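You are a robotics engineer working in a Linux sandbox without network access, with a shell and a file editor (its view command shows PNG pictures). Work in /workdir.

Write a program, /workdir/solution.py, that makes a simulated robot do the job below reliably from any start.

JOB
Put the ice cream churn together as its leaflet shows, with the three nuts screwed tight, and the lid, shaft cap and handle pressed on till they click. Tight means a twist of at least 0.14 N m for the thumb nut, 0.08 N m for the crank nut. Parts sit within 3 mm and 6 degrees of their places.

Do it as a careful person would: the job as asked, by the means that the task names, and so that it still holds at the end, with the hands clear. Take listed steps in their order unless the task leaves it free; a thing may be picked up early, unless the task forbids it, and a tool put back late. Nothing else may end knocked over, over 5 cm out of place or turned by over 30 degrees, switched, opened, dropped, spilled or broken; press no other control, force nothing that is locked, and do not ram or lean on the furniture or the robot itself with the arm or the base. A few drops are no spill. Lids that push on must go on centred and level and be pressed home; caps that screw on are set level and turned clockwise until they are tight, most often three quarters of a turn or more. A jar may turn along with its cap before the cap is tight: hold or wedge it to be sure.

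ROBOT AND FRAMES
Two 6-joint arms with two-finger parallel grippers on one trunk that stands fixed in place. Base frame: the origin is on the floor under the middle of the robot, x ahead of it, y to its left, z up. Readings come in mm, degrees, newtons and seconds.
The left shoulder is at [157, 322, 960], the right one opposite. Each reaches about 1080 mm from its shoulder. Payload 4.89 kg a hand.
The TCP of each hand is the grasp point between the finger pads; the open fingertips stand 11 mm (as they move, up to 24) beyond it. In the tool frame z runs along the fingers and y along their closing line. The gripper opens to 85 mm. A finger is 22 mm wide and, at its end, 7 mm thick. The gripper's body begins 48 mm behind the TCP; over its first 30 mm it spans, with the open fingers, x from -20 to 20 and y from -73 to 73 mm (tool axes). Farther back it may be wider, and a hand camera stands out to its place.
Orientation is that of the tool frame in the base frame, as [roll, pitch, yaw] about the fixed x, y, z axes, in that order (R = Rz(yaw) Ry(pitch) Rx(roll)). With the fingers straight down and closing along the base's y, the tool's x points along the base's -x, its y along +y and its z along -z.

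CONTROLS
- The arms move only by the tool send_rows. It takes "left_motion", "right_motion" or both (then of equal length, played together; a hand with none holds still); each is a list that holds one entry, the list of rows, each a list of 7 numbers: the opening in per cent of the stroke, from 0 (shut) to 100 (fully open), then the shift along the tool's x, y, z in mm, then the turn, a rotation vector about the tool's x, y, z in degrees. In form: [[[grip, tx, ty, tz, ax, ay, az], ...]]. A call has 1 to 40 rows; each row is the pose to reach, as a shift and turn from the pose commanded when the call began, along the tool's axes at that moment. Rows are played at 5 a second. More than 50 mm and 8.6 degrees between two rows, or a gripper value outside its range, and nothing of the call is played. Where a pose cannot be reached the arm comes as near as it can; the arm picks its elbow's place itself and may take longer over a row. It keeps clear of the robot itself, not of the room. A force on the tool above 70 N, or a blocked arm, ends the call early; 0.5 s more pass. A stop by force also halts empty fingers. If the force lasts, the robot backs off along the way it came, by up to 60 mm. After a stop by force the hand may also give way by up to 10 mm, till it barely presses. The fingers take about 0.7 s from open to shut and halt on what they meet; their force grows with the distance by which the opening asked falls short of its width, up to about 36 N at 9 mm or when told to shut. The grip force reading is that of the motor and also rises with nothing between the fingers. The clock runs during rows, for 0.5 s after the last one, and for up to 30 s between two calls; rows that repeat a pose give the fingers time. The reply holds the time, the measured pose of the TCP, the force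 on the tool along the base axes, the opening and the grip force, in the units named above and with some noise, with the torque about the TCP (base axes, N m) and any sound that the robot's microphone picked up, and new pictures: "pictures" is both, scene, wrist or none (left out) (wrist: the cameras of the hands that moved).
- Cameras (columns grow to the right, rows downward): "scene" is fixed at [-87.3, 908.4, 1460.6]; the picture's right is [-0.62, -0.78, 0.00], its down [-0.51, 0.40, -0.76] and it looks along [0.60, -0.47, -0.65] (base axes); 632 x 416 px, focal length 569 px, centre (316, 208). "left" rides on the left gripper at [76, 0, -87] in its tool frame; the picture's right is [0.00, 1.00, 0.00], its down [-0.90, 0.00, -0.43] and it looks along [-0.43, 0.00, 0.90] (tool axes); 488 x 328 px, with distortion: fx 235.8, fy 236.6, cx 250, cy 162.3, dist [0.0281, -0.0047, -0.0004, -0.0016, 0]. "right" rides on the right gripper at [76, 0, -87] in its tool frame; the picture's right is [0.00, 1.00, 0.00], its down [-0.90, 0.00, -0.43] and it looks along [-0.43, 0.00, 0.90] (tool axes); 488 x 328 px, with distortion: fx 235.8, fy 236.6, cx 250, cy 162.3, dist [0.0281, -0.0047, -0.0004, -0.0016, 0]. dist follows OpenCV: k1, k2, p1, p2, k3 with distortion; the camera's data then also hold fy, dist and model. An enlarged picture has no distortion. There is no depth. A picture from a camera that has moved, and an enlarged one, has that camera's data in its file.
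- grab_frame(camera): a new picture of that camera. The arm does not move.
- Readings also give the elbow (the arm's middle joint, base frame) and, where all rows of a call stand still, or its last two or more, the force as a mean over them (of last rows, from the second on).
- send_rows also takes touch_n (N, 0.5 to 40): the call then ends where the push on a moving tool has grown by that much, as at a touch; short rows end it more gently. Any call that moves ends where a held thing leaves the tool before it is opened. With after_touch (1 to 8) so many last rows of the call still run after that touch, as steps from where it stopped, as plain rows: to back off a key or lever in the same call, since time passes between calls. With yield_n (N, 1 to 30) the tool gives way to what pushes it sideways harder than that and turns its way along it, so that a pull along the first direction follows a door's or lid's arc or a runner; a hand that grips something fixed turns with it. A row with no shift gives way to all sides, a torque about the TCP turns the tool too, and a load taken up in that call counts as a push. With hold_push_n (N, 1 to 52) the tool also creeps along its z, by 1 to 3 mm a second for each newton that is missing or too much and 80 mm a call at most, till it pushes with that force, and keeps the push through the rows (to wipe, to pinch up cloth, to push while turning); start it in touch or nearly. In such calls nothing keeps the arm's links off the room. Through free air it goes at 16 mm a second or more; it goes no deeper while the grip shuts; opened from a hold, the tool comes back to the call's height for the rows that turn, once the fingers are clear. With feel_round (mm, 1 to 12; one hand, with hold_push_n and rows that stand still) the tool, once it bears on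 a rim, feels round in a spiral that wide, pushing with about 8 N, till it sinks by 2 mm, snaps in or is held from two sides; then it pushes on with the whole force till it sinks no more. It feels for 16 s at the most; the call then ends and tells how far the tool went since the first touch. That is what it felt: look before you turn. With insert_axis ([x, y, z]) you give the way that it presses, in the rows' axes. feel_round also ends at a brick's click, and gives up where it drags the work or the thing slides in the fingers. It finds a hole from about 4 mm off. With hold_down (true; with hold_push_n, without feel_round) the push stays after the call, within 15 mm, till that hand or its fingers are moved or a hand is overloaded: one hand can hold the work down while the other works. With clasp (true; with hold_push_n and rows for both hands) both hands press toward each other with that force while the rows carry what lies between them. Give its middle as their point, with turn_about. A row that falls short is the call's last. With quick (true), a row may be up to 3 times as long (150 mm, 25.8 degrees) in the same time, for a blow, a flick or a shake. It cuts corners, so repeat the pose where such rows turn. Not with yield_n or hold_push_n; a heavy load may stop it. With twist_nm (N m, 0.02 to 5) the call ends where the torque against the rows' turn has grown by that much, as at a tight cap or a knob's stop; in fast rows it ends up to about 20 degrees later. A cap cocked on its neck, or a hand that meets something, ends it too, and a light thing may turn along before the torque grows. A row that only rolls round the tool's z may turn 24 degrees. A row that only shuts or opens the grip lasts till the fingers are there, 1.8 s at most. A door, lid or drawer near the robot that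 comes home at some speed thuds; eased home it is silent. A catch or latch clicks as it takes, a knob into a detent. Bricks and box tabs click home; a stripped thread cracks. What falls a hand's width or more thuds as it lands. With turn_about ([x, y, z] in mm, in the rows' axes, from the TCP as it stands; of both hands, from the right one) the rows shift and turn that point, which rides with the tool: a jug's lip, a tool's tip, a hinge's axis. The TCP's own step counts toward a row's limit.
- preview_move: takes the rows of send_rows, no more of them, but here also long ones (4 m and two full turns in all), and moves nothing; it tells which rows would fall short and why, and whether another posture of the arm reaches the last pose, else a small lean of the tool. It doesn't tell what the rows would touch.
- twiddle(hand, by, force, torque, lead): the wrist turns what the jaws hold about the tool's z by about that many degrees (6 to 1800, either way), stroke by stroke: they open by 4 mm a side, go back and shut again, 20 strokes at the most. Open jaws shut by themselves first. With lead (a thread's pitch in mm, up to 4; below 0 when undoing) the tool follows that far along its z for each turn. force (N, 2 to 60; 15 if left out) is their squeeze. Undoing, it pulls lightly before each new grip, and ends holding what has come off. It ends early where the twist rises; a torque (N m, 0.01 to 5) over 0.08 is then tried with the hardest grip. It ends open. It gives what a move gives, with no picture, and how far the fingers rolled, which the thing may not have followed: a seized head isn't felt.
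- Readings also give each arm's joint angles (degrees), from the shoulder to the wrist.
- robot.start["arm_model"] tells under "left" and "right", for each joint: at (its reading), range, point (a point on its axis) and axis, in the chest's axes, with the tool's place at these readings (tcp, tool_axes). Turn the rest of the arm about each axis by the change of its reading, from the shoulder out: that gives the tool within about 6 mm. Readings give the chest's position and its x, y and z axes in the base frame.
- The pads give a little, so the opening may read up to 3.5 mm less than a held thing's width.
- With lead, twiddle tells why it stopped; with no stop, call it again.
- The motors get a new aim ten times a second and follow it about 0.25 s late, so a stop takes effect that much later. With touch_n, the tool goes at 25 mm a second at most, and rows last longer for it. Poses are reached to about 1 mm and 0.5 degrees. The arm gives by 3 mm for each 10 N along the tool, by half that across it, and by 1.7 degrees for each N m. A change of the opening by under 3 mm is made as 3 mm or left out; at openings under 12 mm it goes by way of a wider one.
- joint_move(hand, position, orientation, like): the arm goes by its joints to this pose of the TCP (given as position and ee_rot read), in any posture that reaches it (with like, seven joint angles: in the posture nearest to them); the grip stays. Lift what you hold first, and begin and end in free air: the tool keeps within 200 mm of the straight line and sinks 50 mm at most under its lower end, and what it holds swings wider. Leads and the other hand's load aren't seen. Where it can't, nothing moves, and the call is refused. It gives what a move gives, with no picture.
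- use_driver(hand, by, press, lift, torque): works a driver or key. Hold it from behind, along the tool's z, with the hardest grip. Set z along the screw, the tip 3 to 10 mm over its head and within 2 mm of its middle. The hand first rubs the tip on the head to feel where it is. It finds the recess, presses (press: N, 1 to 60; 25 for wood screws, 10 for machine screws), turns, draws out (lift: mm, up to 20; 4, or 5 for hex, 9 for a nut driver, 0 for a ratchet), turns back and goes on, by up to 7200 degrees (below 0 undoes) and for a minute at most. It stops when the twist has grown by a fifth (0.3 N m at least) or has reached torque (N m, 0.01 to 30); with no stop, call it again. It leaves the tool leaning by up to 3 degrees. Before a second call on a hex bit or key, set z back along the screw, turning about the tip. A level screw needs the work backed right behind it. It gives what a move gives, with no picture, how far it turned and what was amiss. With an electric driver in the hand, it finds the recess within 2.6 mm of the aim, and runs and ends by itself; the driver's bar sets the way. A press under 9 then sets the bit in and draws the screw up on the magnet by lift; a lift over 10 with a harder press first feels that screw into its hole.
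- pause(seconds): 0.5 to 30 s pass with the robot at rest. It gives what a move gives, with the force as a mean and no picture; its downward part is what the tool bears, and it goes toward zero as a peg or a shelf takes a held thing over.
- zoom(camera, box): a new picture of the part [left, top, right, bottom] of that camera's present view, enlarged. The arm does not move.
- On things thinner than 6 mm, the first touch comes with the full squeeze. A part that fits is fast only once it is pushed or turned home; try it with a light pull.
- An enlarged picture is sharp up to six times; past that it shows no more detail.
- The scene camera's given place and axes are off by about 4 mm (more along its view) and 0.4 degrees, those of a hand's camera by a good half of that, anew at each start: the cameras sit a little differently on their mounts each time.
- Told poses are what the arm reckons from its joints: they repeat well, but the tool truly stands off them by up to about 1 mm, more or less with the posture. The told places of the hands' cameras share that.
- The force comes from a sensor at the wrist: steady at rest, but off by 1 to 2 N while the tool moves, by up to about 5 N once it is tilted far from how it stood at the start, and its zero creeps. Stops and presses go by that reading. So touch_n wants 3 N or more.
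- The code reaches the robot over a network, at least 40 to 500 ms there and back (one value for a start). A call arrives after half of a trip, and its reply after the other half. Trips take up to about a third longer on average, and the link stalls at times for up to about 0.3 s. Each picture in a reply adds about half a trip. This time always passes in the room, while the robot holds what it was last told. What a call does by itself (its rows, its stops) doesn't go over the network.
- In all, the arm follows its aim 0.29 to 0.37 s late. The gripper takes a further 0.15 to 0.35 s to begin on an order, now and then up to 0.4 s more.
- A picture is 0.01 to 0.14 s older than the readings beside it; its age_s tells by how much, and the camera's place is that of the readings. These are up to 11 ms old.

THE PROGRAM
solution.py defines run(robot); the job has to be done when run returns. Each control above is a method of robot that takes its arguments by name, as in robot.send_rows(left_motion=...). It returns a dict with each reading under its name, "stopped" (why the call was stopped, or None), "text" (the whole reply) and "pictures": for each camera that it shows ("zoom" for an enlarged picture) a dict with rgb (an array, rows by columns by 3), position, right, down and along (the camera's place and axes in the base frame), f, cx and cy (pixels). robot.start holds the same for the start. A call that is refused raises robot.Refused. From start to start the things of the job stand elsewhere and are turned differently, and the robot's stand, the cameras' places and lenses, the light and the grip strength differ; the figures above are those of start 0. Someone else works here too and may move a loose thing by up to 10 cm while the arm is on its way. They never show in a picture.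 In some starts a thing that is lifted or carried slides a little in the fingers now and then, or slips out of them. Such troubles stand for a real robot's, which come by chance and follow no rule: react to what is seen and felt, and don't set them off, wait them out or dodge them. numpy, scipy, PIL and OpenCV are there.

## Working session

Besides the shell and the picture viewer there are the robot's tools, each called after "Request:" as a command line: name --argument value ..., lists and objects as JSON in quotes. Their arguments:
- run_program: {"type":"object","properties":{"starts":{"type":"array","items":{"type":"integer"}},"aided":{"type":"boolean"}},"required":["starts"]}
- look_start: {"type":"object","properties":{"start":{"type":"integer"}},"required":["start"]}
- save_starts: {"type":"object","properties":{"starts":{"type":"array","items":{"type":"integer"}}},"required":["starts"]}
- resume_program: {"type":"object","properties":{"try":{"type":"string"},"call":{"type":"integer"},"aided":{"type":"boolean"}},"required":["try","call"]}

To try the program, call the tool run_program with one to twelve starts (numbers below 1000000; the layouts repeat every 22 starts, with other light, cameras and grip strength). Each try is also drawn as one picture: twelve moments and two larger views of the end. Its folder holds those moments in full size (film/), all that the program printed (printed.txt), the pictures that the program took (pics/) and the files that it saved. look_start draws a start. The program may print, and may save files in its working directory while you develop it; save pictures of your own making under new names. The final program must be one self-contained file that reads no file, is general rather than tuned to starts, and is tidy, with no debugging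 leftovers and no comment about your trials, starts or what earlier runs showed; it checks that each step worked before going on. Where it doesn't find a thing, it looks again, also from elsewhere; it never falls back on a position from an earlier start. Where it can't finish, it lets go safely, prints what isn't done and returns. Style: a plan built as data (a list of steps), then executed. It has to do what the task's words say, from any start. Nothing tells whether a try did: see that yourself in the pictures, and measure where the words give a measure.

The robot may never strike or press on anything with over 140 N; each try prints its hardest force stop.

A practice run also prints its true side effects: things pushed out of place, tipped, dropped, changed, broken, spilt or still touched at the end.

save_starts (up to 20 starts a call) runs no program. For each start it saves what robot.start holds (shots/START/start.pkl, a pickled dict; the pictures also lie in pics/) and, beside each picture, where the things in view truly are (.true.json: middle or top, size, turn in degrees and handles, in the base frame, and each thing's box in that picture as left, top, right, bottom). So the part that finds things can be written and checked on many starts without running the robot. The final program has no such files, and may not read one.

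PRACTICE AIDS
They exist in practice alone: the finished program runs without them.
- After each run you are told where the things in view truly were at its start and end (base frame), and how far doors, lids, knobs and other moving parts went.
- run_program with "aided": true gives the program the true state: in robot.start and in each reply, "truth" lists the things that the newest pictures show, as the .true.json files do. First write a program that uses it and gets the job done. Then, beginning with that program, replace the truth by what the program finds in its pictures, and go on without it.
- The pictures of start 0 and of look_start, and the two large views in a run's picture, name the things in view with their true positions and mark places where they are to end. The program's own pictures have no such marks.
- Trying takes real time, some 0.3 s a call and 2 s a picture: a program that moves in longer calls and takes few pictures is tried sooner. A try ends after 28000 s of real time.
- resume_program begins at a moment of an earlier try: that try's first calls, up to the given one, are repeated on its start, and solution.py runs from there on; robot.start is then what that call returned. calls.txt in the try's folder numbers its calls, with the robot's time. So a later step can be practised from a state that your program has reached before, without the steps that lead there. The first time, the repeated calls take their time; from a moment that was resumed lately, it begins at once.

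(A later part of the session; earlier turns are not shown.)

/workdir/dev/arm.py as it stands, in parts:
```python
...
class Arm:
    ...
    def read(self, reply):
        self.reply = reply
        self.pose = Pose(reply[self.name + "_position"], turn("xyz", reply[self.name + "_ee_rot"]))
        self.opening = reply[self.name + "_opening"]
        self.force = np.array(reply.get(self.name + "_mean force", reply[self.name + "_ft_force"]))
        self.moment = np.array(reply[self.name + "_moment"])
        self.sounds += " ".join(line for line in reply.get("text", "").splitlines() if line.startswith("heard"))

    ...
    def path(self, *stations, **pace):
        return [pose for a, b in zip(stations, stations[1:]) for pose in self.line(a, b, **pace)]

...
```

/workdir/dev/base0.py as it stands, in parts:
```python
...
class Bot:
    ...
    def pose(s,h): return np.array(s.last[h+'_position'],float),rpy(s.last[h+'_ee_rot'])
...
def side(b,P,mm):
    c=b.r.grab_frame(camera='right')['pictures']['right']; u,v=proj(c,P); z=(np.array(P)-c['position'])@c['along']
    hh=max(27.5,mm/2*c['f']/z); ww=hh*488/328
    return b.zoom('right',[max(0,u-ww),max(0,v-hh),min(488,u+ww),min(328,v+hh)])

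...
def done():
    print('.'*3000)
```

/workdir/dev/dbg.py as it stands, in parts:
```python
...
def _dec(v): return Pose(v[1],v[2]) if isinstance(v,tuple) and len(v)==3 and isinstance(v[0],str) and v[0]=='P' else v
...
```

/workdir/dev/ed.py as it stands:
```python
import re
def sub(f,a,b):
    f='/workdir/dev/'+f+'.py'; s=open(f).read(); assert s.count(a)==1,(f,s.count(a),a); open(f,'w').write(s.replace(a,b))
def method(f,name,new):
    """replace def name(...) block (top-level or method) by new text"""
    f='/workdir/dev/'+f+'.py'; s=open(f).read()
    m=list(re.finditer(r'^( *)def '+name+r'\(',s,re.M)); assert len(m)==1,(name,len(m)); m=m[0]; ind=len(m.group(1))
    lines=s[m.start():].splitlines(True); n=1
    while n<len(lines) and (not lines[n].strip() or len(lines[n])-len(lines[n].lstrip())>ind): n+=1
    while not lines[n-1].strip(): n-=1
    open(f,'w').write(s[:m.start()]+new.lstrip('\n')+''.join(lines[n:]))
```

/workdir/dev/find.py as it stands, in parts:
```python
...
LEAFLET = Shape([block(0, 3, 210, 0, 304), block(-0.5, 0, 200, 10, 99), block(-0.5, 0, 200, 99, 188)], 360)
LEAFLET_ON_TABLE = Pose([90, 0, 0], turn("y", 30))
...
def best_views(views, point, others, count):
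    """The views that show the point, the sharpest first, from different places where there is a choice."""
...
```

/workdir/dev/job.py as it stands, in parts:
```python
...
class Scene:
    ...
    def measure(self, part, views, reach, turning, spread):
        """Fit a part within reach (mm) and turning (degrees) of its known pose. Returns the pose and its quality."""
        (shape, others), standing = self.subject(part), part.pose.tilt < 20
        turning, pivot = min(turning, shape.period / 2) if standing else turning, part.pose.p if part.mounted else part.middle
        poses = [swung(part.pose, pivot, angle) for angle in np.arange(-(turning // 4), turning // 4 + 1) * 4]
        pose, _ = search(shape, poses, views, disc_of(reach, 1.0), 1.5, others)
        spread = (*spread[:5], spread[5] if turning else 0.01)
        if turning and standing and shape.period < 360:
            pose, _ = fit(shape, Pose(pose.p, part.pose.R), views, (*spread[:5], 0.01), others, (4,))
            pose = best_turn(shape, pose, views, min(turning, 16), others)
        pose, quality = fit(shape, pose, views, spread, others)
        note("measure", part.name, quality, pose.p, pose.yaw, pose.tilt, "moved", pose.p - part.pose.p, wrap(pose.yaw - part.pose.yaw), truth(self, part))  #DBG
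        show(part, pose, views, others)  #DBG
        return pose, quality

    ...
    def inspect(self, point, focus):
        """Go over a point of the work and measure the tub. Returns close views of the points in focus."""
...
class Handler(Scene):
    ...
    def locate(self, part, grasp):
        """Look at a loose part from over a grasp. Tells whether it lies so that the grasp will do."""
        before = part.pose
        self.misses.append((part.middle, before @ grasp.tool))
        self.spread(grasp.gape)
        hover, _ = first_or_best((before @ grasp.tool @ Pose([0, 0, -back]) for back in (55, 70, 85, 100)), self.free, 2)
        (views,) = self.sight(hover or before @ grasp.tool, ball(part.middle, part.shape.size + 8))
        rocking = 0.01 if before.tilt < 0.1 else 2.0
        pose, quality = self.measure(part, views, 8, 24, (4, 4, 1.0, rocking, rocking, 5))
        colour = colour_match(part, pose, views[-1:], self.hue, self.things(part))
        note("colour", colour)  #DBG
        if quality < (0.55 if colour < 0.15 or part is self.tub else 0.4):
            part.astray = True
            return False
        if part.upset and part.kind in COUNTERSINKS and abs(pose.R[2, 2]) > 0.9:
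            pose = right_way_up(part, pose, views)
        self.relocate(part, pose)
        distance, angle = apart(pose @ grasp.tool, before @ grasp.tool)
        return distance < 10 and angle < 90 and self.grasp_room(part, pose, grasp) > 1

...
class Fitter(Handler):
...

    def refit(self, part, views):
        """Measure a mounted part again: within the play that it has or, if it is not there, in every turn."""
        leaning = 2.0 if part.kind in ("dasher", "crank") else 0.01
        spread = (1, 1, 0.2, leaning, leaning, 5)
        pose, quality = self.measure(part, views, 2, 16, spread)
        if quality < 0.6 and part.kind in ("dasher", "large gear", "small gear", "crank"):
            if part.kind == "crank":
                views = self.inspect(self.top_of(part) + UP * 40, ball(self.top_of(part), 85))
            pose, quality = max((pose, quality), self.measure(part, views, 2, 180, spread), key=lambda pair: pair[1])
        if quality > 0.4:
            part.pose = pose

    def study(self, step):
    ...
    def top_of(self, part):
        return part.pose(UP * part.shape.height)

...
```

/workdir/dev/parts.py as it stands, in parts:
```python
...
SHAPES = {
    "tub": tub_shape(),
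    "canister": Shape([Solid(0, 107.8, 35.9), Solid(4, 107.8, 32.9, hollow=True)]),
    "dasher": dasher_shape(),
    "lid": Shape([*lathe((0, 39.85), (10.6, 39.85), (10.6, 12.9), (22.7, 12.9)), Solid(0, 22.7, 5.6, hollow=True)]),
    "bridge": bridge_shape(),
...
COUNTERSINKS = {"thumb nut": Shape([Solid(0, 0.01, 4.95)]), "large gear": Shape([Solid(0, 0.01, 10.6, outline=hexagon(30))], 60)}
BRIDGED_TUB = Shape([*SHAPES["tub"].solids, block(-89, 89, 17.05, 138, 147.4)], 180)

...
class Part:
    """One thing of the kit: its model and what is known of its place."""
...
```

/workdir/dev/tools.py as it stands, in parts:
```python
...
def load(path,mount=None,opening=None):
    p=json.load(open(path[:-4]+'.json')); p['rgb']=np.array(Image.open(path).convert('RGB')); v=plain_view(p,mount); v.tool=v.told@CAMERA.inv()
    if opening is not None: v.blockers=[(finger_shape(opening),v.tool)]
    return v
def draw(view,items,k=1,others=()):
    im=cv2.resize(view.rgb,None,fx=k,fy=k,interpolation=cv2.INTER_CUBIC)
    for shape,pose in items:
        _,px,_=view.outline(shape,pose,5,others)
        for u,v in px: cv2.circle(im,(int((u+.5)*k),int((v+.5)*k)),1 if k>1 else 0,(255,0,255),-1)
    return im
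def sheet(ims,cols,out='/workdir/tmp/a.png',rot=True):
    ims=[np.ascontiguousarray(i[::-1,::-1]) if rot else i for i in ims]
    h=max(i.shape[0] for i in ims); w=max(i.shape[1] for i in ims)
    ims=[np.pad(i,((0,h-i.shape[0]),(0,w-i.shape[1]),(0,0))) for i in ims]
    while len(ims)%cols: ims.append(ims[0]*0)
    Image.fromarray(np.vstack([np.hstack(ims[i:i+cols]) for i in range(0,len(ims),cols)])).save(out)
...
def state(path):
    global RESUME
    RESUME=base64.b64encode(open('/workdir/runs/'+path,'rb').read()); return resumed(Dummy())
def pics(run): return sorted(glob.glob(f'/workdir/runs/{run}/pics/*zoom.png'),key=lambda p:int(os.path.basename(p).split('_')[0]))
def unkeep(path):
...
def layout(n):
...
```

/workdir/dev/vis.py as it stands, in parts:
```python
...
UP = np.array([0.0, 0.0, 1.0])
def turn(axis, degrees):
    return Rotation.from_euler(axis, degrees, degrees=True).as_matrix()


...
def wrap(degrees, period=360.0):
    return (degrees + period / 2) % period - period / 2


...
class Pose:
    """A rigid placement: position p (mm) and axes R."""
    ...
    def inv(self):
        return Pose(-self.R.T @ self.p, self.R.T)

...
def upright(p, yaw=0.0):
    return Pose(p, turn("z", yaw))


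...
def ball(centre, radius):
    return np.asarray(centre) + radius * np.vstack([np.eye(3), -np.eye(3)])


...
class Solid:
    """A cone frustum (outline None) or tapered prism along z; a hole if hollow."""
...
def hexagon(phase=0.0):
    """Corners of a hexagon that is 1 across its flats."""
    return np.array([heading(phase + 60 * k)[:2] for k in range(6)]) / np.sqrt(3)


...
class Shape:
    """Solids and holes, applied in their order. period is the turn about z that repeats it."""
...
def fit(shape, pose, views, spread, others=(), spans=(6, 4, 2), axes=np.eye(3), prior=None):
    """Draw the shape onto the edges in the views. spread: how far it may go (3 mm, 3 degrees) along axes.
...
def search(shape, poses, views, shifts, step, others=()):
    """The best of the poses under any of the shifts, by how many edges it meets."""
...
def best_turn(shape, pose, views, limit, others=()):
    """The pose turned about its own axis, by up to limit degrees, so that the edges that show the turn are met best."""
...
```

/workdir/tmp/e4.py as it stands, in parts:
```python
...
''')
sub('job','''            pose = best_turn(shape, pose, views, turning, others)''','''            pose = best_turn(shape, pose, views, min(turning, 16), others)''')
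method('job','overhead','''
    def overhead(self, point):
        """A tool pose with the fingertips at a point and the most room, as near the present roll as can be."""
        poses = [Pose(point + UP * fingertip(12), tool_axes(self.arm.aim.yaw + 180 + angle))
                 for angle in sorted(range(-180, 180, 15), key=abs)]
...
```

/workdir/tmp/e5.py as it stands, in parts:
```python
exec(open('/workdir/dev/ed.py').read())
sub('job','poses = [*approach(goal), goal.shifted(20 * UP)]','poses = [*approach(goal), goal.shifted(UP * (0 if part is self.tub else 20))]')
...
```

View /workdir/tmp/a.png

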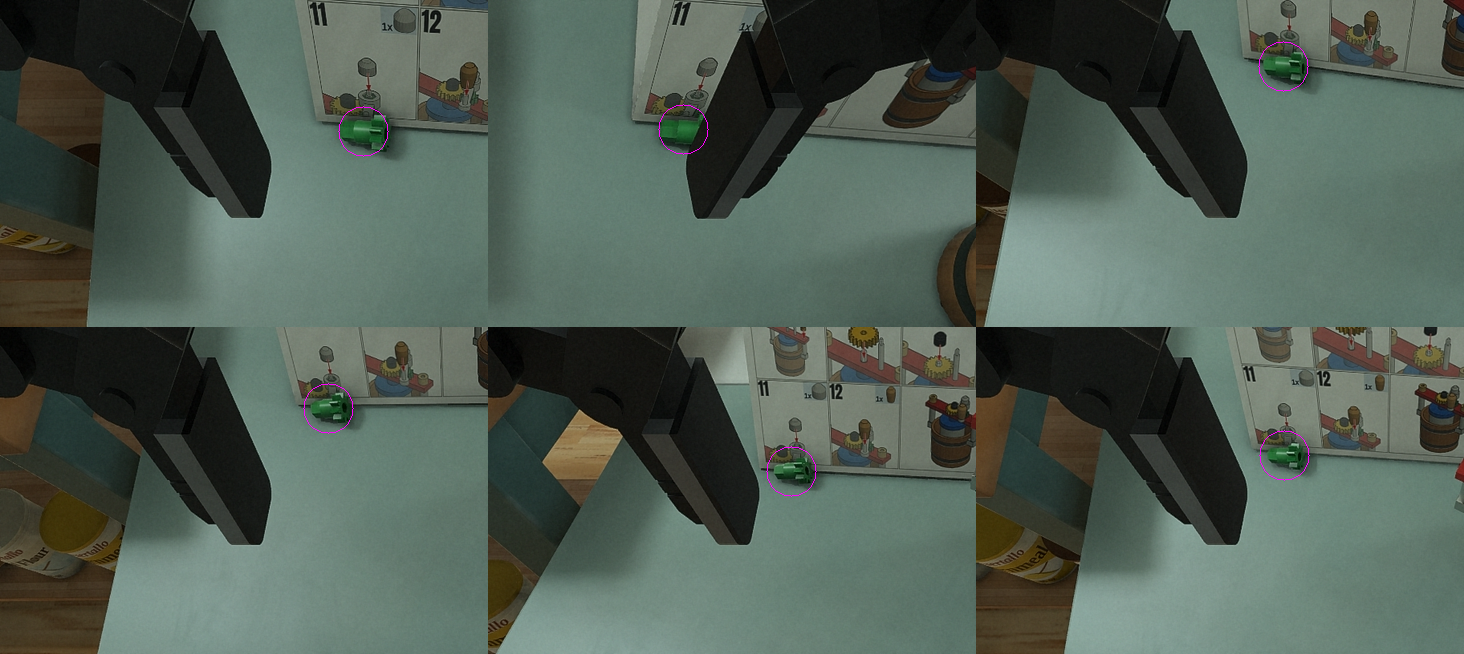

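```bash
cd /workdir; cat > tmp/t3.py <<'EOF'
import glob,re,numpy as np
for f in sorted(glob.glob('/workdir/runs/0[12]*/moves.txt')):
    L=open(f).read().split('\n'); run=f.split('/')[-2]
    for i,l in enumerate(L):
        m=re.match(r'>> TROUBLE the (.*) slipped out',l)
        if not m: continue
        prev=[k for k in range(max(0,i-6),i) if L[k].startswith('#') and 'wait' not in L[k]]
        if not prev: continue
        forced=any('DROP' in x for x in L[i-6:i]); s=L[prev[-1]]
        p=np.array(re.search(r' p \[(.*?)\]',s)[1].split(),float); row=re.search(r'in row (\d+)',s); n=s.split()[5]
        res=''
        for x in L[i+1:i+400]:
            mm=re.match(r'>> scrutinise '+m[1]+r' (\S+) \d \[(.*?)\] (\S+)',x)
            if mm and float(mm[1])>.4:
                q=np.array(mm[2].split(),float); res=f'-> {np.linalg.norm((q-p)[:2]):.0f}mm z{q[2]-740:.0f} tilt{float(mm[3]):.0f}'; break
            if x.startswith('>> =====') or 'FAILED' in x: res='LOST?'; break
        else: res='LOST?'
        print('forced ' if forced else 'NATURAL',run,m[1],f'tcp z{p[2]-740:.0f}',res)
EOF
python3 tmp/t3.py | sort -s -k1,1 | cut -c1-110
```

```text
NATURAL 017_start4 bridge tcp z213 LOST?
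NATURAL 017_start7 canister tcp z285 LOST?
NATURAL 025_start105 dasher tcp z269 LOST?
NATURAL 025_start107 first thumb nut tcp z211 -> 102mm z7 tilt1
NATURAL 025_start107 crank nut tcp z147 LOST?
NATURAL 025_start110 canister tcp z285 -> 101mm z35 tilt91
NATURAL 025_start110 bridge tcp z205 -> 177mm z30 tilt0
NATURAL 025_start111 canister tcp z146 LOST?
NATURAL 025_start111 crank tcp z257 -> 35mm z14 tilt0
forced  022_start0 canister tcp z287 -> 52mm z121 tilt71
forced  022_start0 dasher tcp z270 -> 2mm z75 tilt0
forced  022_start0 lid tcp z202 -> 105mm z17 tilt8
forced  022_start0 bridge tcp z150 -> 4mm z30 tilt0
forced  022_start0 first thumb nut tcp z204 -> 1mm z8 tilt0
forced  022_start0 second thumb nut tcp z204 LOST?
forced  022_start12 canister tcp z170 -> 109mm z35 tilt90
forced  022_start12 dasher tcp z270 -> 24mm z18 tilt90
forced  022_start16 canister tcp z285 -> 17mm z54 tilt0
forced  022_start16 dasher tcp z316 -> 222mm z18 tilt90
forced  022_start16 lid tcp z215 -> 104mm z12 tilt176
forced  022_start3 canister tcp z219 -> 74mm z36 tilt90
forced  022_start3 dasher tcp z270 -> 95mm z18 tilt90
forced  022_start3 lid tcp z200 -> 1mm z12 tilt0
forced  022_start3 bridge tcp z205 -> 111mm z30 tilt0
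forced  022_start3 first thumb nut tcp z105 -> 54mm z7 tilt1
forced  022_start3 second thumb nut tcp z100 LOST?
forced  024_start10 dasher tcp z268 LOST?
forced  024_start11 lid tcp z202 -> 23mm z12 tilt0
forced  024_start11 bridge tcp z205 -> 1mm z30 tilt0
forced  024_start11 second thumb nut tcp z204 -> 347mm z7 tilt0
forced  024_start11 large gear tcp z146 -> 3mm z5 tilt0
forced  024_start11 large gear tcp z264 -> 19mm z5 tilt0
forced  024_start11 shaft cap tcp z230 -> 196mm z10 tilt86
forced  024_start11 small gear tcp z164 -> 1mm z20 tilt0
forced  024_start11 small gear tcp z165 -> 1mm z20 tilt0
forced  024_start11 crank tcp z140 -> 21mm z8 tilt170
forced  024_start11 crank tcp z240 -> 180mm z13 tilt0
forced  024_start11 crank nut tcp z239 -> 113mm z10 tilt86
forced  024_start11 crank nut tcp z152 -> 6mm z8 tilt0
forced  024_start11 handle tcp z197 -> 127mm z13 tilt88
forced  024_start5 first thumb nut tcp z124 -> 1mm z7 tilt1
forced  024_start5 large gear tcp z148 -> 2mm z5 tilt0
forced  024_start5 large gear tcp z202 -> 114mm z25 tilt90
forced  024_start5 shaft cap tcp z206 LOST?
forced  024_start5 small gear tcp z164 -> 11mm z20 tilt0
forced  024_start5 crank tcp z85 -> 21mm z14 tilt0
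forced  024_start5 crank tcp z238 -> 189mm z12 tilt90
forced  024_start5 crank nut tcp z194 -> 65mm z11 tilt85
forced  024_start5 crank nut tcp z195 -> 116mm z11 tilt86
forced  024_start8 lid tcp z216 -> 8mm z11 tilt0
forced  024_start8 first thumb nut tcp z204 -> 37mm z7 tilt1
forced  024_start8 large gear tcp z91 -> 4mm z5 tilt0
forced  024_start8 shaft cap tcp z193 -> 7mm z7 tilt0
forced  024_start8 shaft cap tcp z150 -> 50mm z7 tilt179
forced  024_start8 small gear tcp z164 -> 51mm z12 tilt101
```

```bash
cd /workdir; cat > tmp/t1.py <<'EOF'
exec(open('/workdir/dev/tools.py').read())
ks=sorted(glob.glob('/workdir/runs/025_start110/keep_*wide.pkl'))
s,vs,d=unkeep(ks[-3]); P=np.array([728,556,752.]); print(s.table.inv()(s.leaflet.p),s.leaflet.p,s.leaflet.yaw)
b=best_views(vs,P,[],3)+best_views(vs,s.leaflet([0,0,50]),[],3)
sheet([draw(v,[(LEAFLET,s.leaflet)]) for v in b],3)
EOF
python3 tmp/t1.py; grep -h furniture runs/025*/moves.txt | cut -c1-120; python3 - <<'EOF'
import json
for c in ('scene','left','right'):
    for t in json.load(open(f'/workdir/shots/0/pics/000_{c}.true.json'))['things']:
        if 'leaflet' in t['name']: print(t)
EOF
```

```text
[ 71.27 -30.6    0.01] [708.22 384.36 739.92] -0.3226203084006454
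>> furniture [640.24 470.94 739.87] -0.18 [82.04 -5.65 -0.  ] 12
>> furniture [637.79 466.97 739.66] -0.30 [82.86 -1.51 -0.  ] 12
>> furniture [686.49 604.67 740.  ] 0.16 [90.51 12.88 -0.  ] 12
>> furniture [688.15 616.54 739.82] 0.19 [90.52 -1.    0.01] 12
>> furniture [748.   -20.26 739.91] -44.97 [75.97 91.06 -0.01] 12
>> furniture [747.32 -18.6  739.71] -44.91 [75.63 91.34 -0.  ] 12
>> furniture [710.7  -47.64 739.91] -44.89 [ 85.04 -23.12  -0.  ] 12
>> furniture [710.28 -51.39 739.72] -44.99 [ 82.23 -21.82   0.02] 12
>> furniture [744.   -17.43 739.92] -44.98 [93.12 -0.    0.01] 12
>> furniture [745.23 -16.71 739.75] -45.02 [91.7   0.29  0.02] 12
>> furniture [713.82  19.26 739.96] -44.93 [87.43 -4.1  -0.01] 12
>> furniture [711.23  18.17 739.75] -44.90 [91.44 -0.16  0.02] 12
>> furniture [637.58 413.94 740.11] -0.19 [ 75.97 -29.42  -0.01] 12
>> furniture [637.11 415.31 739.91] -0.28 [ 71.27 -30.6    0.01] 12
>> furniture [673.45 -82.98 739.88] -44.94 [93.99 -2.18 -0.01] 12
>> furniture [676.31 -85.83 739.74] -44.91 [91.19 -2.47  0.01] 12
```

View /workdir/tmp/a.png

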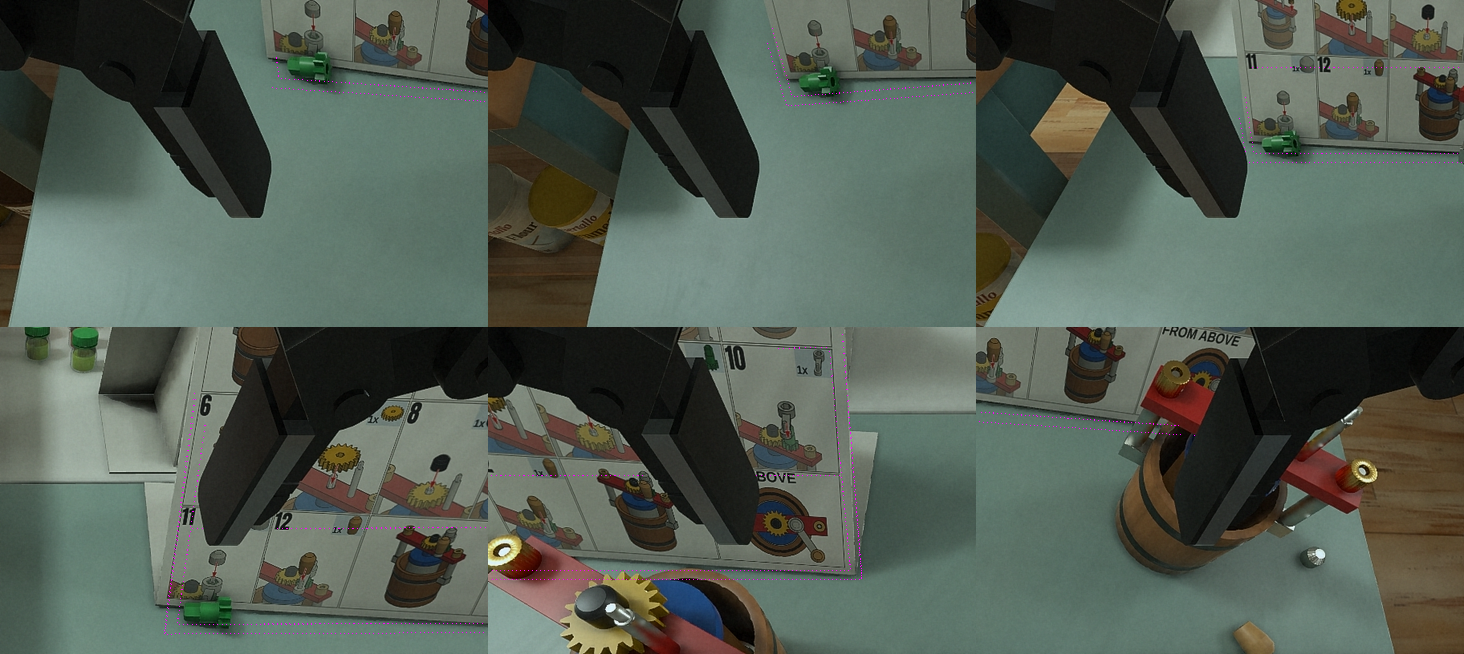

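```bash
cd /workdir; cat > dev/t_phase.py <<'EOF'
"""gear phase check on saved locate views"""
exec(open('/workdir/dev/tools.py').read())
import re
def note(*a): pass
HEX={"large gear":(Shape([Solid(9.89,9.9,9,outline=hexagon(30))],60),20),"small gear":(Shape(SHAPES['small gear'].solids[2:4],60),36)}
out=[]
for run in sys.argv[1:]:
    n0=int(run.split('start')[1]); calls=[l.split() for l in open(f'/workdir/runs/{run}/calls.txt') if l[0].isdigit()]
    zs=[int(c[0]) for c in calls if c[-1]=='zoom']; P=dict(zip(zs,pics(run)))
    if len(zs)!=len(pics(run)): print(run,'skip'); continue
    st=sorted(glob.glob(f'/workdir/runs/{run}/state_*.pkl'),key=lambda p:int(p.split('_')[-1][:-4]))[-1]
    mount=_dec(pickle.load(open(st,'rb'))['arms']['arm']['mount']); L=open(f'/workdir/runs/{run}/moves.txt').read().split('\n'); n=0; done=set(); lay=layout(n0)
    for i,l in enumerate(L):
        if l.startswith('# '): n=int(l.split()[1])
        m=re.match(r'>> measure (small gear|large gear) (\S+) \[(.*?)\] (\S+) (\S+) moved',l)
        if m and L[i+2].startswith('>> colour') and float(m[5])<3 and float(m[2])>.4 and m[1] not in done:
            done.add(m[1]); part=Part(m[1]); pose=upright(np.array(m[3].split(),float),float(m[4]))
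            if m[1] not in lay or np.linalg.norm(lay[m[1]].p-pose.p)>5: continue
            nz=[z for z in zs if z<=n+1][-2:]; vs=[load(P[z],mount) for z in nz]
            out.append((run,m[1],pose.p,pose.yaw,[P[z] for z in nz],mount.p,mount.R,lay[m[1]].yaw))
pickle.dump(out,open('/workdir/tmp/phase.pkl','wb')); print(len(out))
EOF
python3 dev/t_phase.py $(ls runs | grep -E '^0(1[5-9]|2[0-2]|2[45])') 2>&1 | tail -5
cat > tmp/t4.py <<'EOF'
exec(open('/workdir/dev/tools.py').read())
HEX={"large gear":(Shape([Solid(9.89,9.9,9,outline=hexagon(30))],60),20),"small gear":(Shape(SHAPES['small gear'].solids[2:4],60),36)}
for run,name,p,yaw,ps,mp,mR,ty in pickle.load(open('/workdir/tmp/phase.pkl','rb')):
    part=Part(name); vs=[load(x,Pose(mp,mR)) for x in ps]; pose,q=fit(part.shape,upright(p,yaw),vs,(1,1,1,.01,.01,2)); sh,pitch=HEX[name]; per=part.shape.period
    k0=round(wrap(ty-pose.yaw,per)/pitch); res=[]
    for k in range(int(per/pitch)):
        r=pose@Pose(R=turn('z',(k+k0)*pitch)); res.append(np.mean([fit(sh,r,[v],(.15,.15,.15,.01,.01,.01),spans=(2,2))[1] for v in vs]))
    print(run,name[:5],'was',k0,f'q{q:.2f}',np.round(res,2),'' if np.argmax(res)==0 else 'WRONG')
EOF
python3 tmp/t4.py | sort -k2,2 -s
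```

```text
Traceback (most recent call last):
  File "/workdir/dev/t_phase.py", line 12, in <module>
    mount=_dec(pickle.load(open(st,'rb'))['arms']['arm']['mount']); L=open(f'/workdir/runs/{run}/moves.txt').read().split('\n'); n=0; done=set(); lay=layout(n0)
               ~~~~~~~~~~~^^^^^^^^^^^^^^^
EOFError: Ran out of inputTraceback (most recent call last):
  File "/workdir/tmp/t4.py", line 3, in <module>
    for run,name,p,yaw,ps,mp,mR,ty in pickle.load(open('/workdir/tmp/phase.pkl','rb')):
                                                  ~~~~^^^^^^^^^^^^^^^^^^^^^^^^^^^^^^^
FileNotFoundError: [Errno 2] No such file or directory: '/workdir/tmp/phase.pkl'
```

```bash
cd /workdir; sed -i "s|st=sorted(glob.glob(f'/workdir/runs/{run}/state_\*.pkl'),key=lambda p:int(p.split('_')\[-1\]\[:-4\]))\[-1\]|st=sorted([p for p in glob.glob(f'/workdir/runs/{run}/state_*.pkl') if os.path.getsize(p)],key=lambda p:int(p.split('_')[-1][:-4]))[-1:]\n    if not st: continue\n    st=st[0]|" dev/t_phase.py; python3 dev/t_phase.py $(ls runs | grep -E '^0(1[5-9]|2[0-2]|2[45])') 2>&1 | tail -5; python3 tmp/t4.py | sort -k2,2 -s
```

```text
017_start2 skip
017_start4 skip
017_start7 skip
021_start53 skip
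28
018_start0 large was 0 q0.79 [1.   0.29 0.33] 
018_start7 large was 0 q0.79 [0.97 0.31 0.31] 
020_start37 large was 0 q0.79 [0.85 0.3  0.32] 
020_start44 large was 0 q0.83 [1.   0.3  0.32] 
020_start46 large was 0 q0.77 [0.9  0.36 0.38] 
020_start53 large was 0 q0.85 [1.   0.35 0.33] 
025_start104 large was 0 q0.53 [0.54 0.24 0.29] 
025_start106 large was 0 q0.84 [0.98 0.33 0.36] 
025_start107 large was 0 q0.79 [1.   0.38 0.38] 
025_start108 large was 0 q0.78 [0.99 0.31 0.28] 
025_start109 large was -1 q0.66 [0.67 0.35 0.38] 
025_start110 large was 0 q0.66 [0.74 0.35 0.35] 
025_start111 large was 0 q0.85 [1.   0.4  0.37] 
018_start0 small was 0 q0.78 [0.79 0.24 0.3  0.32 0.23] 
018_start7 small was 0 q0.78 [0.74 0.19 0.25 0.23 0.18] 
020_start37 small was 0 q0.74 [0.73 0.21 0.28 0.26 0.2 ] 
020_start44 small was 0 q0.75 [0.77 0.21 0.3  0.32 0.22] 
020_start46 small was 2 q0.54 [0.69 0.21 0.28 0.26 0.24] 
020_start53 small was 0 q0.78 [0.78 0.23 0.27 0.31 0.23] 
024_start11 small was 0 q0.75 [0.68 0.17 0.23 0.26 0.19] 
024_start5 small was 0 q0.77 [0.76 0.21 0.31 0.31 0.24] 
024_start8 small was 2 q0.61 [0.74 0.2  0.31 0.28 0.21] 
025_start104 small was 0 q0.58 [0.47 0.18 0.25 0.27 0.22] 
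025_start106 small was 0 q0.78 [0.75 0.16 0.24 0.24 0.18] 
025_start107 small was -2 q0.66 [0.76 0.22 0.29 0.27 0.22] 
025_start108 small was 0 q0.79 [0.78 0.22 0.25 0.26 0.19] 
025_start109 small was 2 q0.65 [0.81 0.18 0.28 0.26 0.18] 
025_start111 small was -2 q0.53 [0.78 0.15 0.22 0.21 0.15] 
```

```bash
cd /workdir; cat > tmp/e.py <<'EOF'
exec(open('/workdir/dev/ed.py').read())
sub('parts','''BRIDGED_TUB =''','''# A gear's hexagon, which tells apart the turns at which its teeth look alike, and the degrees from tooth to tooth.
HEXAGONS = {"large gear": (Shape([Solid(9.89, 9.9, 9, outline=hexagon(30))], 60), 20),
            "small gear": (Shape(SHAPES["small gear"].solids[2:4], 60), 36)}
BRIDGED_TUB =''')
method('find','right_way_up','''
def confirmed(shape, pose, views, others=()):
    """For each view, the share of the shape's edges that it shows at just this pose."""
    return [fit(shape, pose, [view], (0.15, 0.15, 0.15, 0.01, 0.01, 0.01), others, (2, 2))[1] for view in views]


def right_way_up(part, pose, views):
    """For a part that lies flat, the pose or its reverse, by whether the upper face has the underside's countersink."""
    right, wrong = sorted((pose, pose @ Pose(UP * part.shape.height, turn("x", 180))), key=lambda side: side.tilt)
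    note("   countersink", *confirmed(COUNTERSINKS[part.kind], wrong, views))  #DBG
    return wrong if max(confirmed(COUNTERSINKS[part.kind], wrong, views)) > 0.53 else right


def in_phase(part, pose, views, others):
    """A gear's pose, turned on by whole teeth if its hexagon then fits clearly better."""
    shape, pitch = HEXAGONS[part.kind]
    poses = [pose @ Pose(R=turn("z", angle)) for angle in range(0, part.shape.period, pitch)]
    note("   phase", np.array([np.mean(confirmed(shape, rival, views, others)) for rival in poses]))  #DBG
    return max(poses, key=lambda rival: np.mean(confirmed(shape, rival, views, others)) + 0.1 * (rival is poses[0]))
''')
sub('job','''            pose = best_turn(shape, pose, views, min(turning, 16), others)
        pose, quality = fit(shape, pose, views, spread, others)
''','''            pose = best_turn(shape, pose, views, turning, others)
        pose, quality = fit(shape, pose, views, spread, others)
        if part.kind in HEXAGONS:
            pose, quality = fit(shape, in_phase(part, pose, views, others), views, spread, others)
''')
sub('job','angle < 90 and','angle < 30 and')
method('job','refit','''
    def refit(self, part, views):
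        """Measure a mounted part again, which may have turned. A crank that is not near its place is sought all round."""
        leaning = 2.0 if part.kind in ("dasher", "crank") else 0.01
        spread = (1, 1, 0.2, leaning, leaning, 5)
        pose, quality = self.measure(part, views, 2, 30 if part.kind == "dasher" else 20, spread)
        if quality < 0.6 and part.kind == "crank":
            views = self.inspect(self.top_of(part) + UP * 40, ball(self.top_of(part), 85))
            pose, quality = max((pose, quality), self.measure(part, views, 2, 180, spread), key=lambda pair: pair[1])
        if quality > 0.4:
            part.pose = pose
''')
EOF
python3 tmp/e.py; cat dev/t_survey.py; cat > dev/t_leaf.py <<'EOF'
exec(open('/workdir/dev/tools.py').read())
ims=[]
for run in sys.argv[1:]:
    st=sorted([p for p in glob.glob(f'/workdir/runs/{run}/state_*.pkl') if os.path.getsize(p)],key=lambda p:int(p.split('_')[-1][:-4]))[2]
    s=state(st.split('runs/')[1]); vs=[load(p,s.arm.mount,85) for p in pics(run)[:12]]; t=time.time()
    pose,q=find_leaflet(vs,s.table); old=fit(LEAFLET,s.leaflet,vs,(.1,)*6,spans=(2,))[1]
    print(run,'old',s.table.inv()(s.leaflet.p)[:2].round(),round(wrap(s.leaflet.yaw-s.table.yaw),1),f'{old:.2f}','new',s.table.inv()(pose.p)[:2].round(),round(wrap(pose.yaw-s.table.yaw),1),f'{q:.2f}','mid',pose([0,0,152]).round(),f'{time.time()-t:.0f}s',flush=True)
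    ims+=[draw(v,[(LEAFLET,pose)]) for v in best_views(vs,pose([0,0,60]),[],2)]
sheet(ims,4)
EOF
cat > tmp/e.py <<'EOF'
exec(open('/workdir/dev/ed.py').read())
method('find','find_leaflet','''
def find_leaflet(views, table):
    """The leaflet's pose, from its outline and the frames of its lower pictures."""
    shifts = np.array([(x, y, 0.0) for x in range(-60, 61, 3) for y in range(-135, 136, 3)]) @ table.R.T
    found = [search(LEAFLET, [table @ upright(LEAFLET_ON_TABLE.p, yaw) @ Pose(R=LEAFLET_ON_TABLE.R)], views, shifts, 4)
             for yaw in np.arange(-9, 9.1, 0.75)]
    best = [pose for pose, _ in sorted(found, key=lambda pair: -pair[1])[:4]]
    return max((fit(LEAFLET, pose, views, (9, 9, 0.1, 0.01, 0.01, 2)) for pose in best), key=lambda pair: pair[1])
''')
EOF
python3 tmp/e.py; python3 dev/t_leaf.py $(ls runs | grep ^025)
```

```text
import sys
exec(open('/workdir/dev/tools.py').read())
def note(*a): pass
for path in sys.argv[1:]:
    if path.isdigit(): path=glob.glob(f'/workdir/runs/*_start{path}/keep*survey.pkl')[-1]
    n=int(path.split('_start')[1].split('/')[0])
    s,vs,d=unkeep(path); T=layout(n); nf=d['middle'][0]
    L0=s.leaflet; s.leaflet,lq=find_leaflet(vs[:nf],s.table); print("  leaflet",s.table.inv()(s.leaflet.p-L0.p+s.table.p).round(1),round(s.leaflet.yaw-L0.yaw,1),round(lq,2))
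    for p in s.parts.values(): p.pose,p.astray=None,True
    t0=time.process_time(); out=[]; sc={}
    fp=find_part
    def find_part(part,*a,**k):
        r=fp(part,*a,**k); sc.setdefault(part.name,[]).append(round(r[1],2)); return r
    missing=[p for p in s.parts.values() if not s.pick_out(p,vs[:nf],0.45)]
    for p in missing: s.pick_out(p,vs,0.45)
    find_part=fp
    for p in s.parts.values():
        if p.astray: out.append(f'{p.name}:MISSING{sc[p.name]} at {s.table.inv()(T[p.name].p)[:2].round() if p.name in T else None}'); continue
        c=[T[k] for k in T if Part(k).kind==p.kind]
        if not c: out.append(f'{p.name}:notruth'); continue
        t=min(c,key=lambda t:np.linalg.norm(t(p.shape.centre)-p.middle)); e=np.linalg.norm(t(p.shape.centre)-p.middle)
        a=abs(wrap(t.yaw-p.pose.yaw,p.shape.period)) if p.shape.period and p.kind!='handle' else 0
        if p.kind=='handle': a=0
        if e>4 or a>15 and 'gear' not in p.name: out.append(f'{p.name}:WRONG{sc[p.name]} {e:.0f}mm {a:.0f}deg found {s.table.inv()(p.middle)[:2].round()} true {s.table.inv()(t(p.shape.centre))[:2].round()}')
        elif sc[p.name][-1]<.6 or len(sc[p.name])>1: out.append(f'{p.name}{sc[p.name]}')
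    print(n,f'cpu {time.process_time()-t0:.0f}',' | '.join(out).replace('np.float64',''),flush=True)
025_start104 old [83. -2.] 0.5 0.58 new [83. -2.] 0.6 0.60 mid [797. 465. 871.] 6s
025_start105 old [91. -1.] -0.1 0.69 new [91. -0.] -0.2 0.69 mid [855. 617. 871.] 5s
025_start106 old [76. 91.] 0.0 0.71 new [74. 93.] -0.7 0.80 mid [918. -59. 871.] 6s
025_start107 old [ 82. -22.] -0.1 0.73 new [ 82. -22.] -0.1 0.73 mid [ 807. -179.  871.] 6s
025_start108 old [92.  0.] -0.1 0.73 new [92.  0.] -0.2 0.73 mid [ 864. -135.  871.] 6s
025_start109 old [91. -0.] -0.3 0.78 new [91. -0.] -0.3 0.78 mid [ 829. -100.  871.] 6s
025_start110 old [ 71. -31.] -0.0 0.75 new [ 71. -31.] -0.2 0.77 mid [784. 384. 872.] 6s
025_start111 old [91. -2.] -0.2 0.77 new [93. -3.] 0.5 0.73 mid [ 794. -206.  871.] 6s
```

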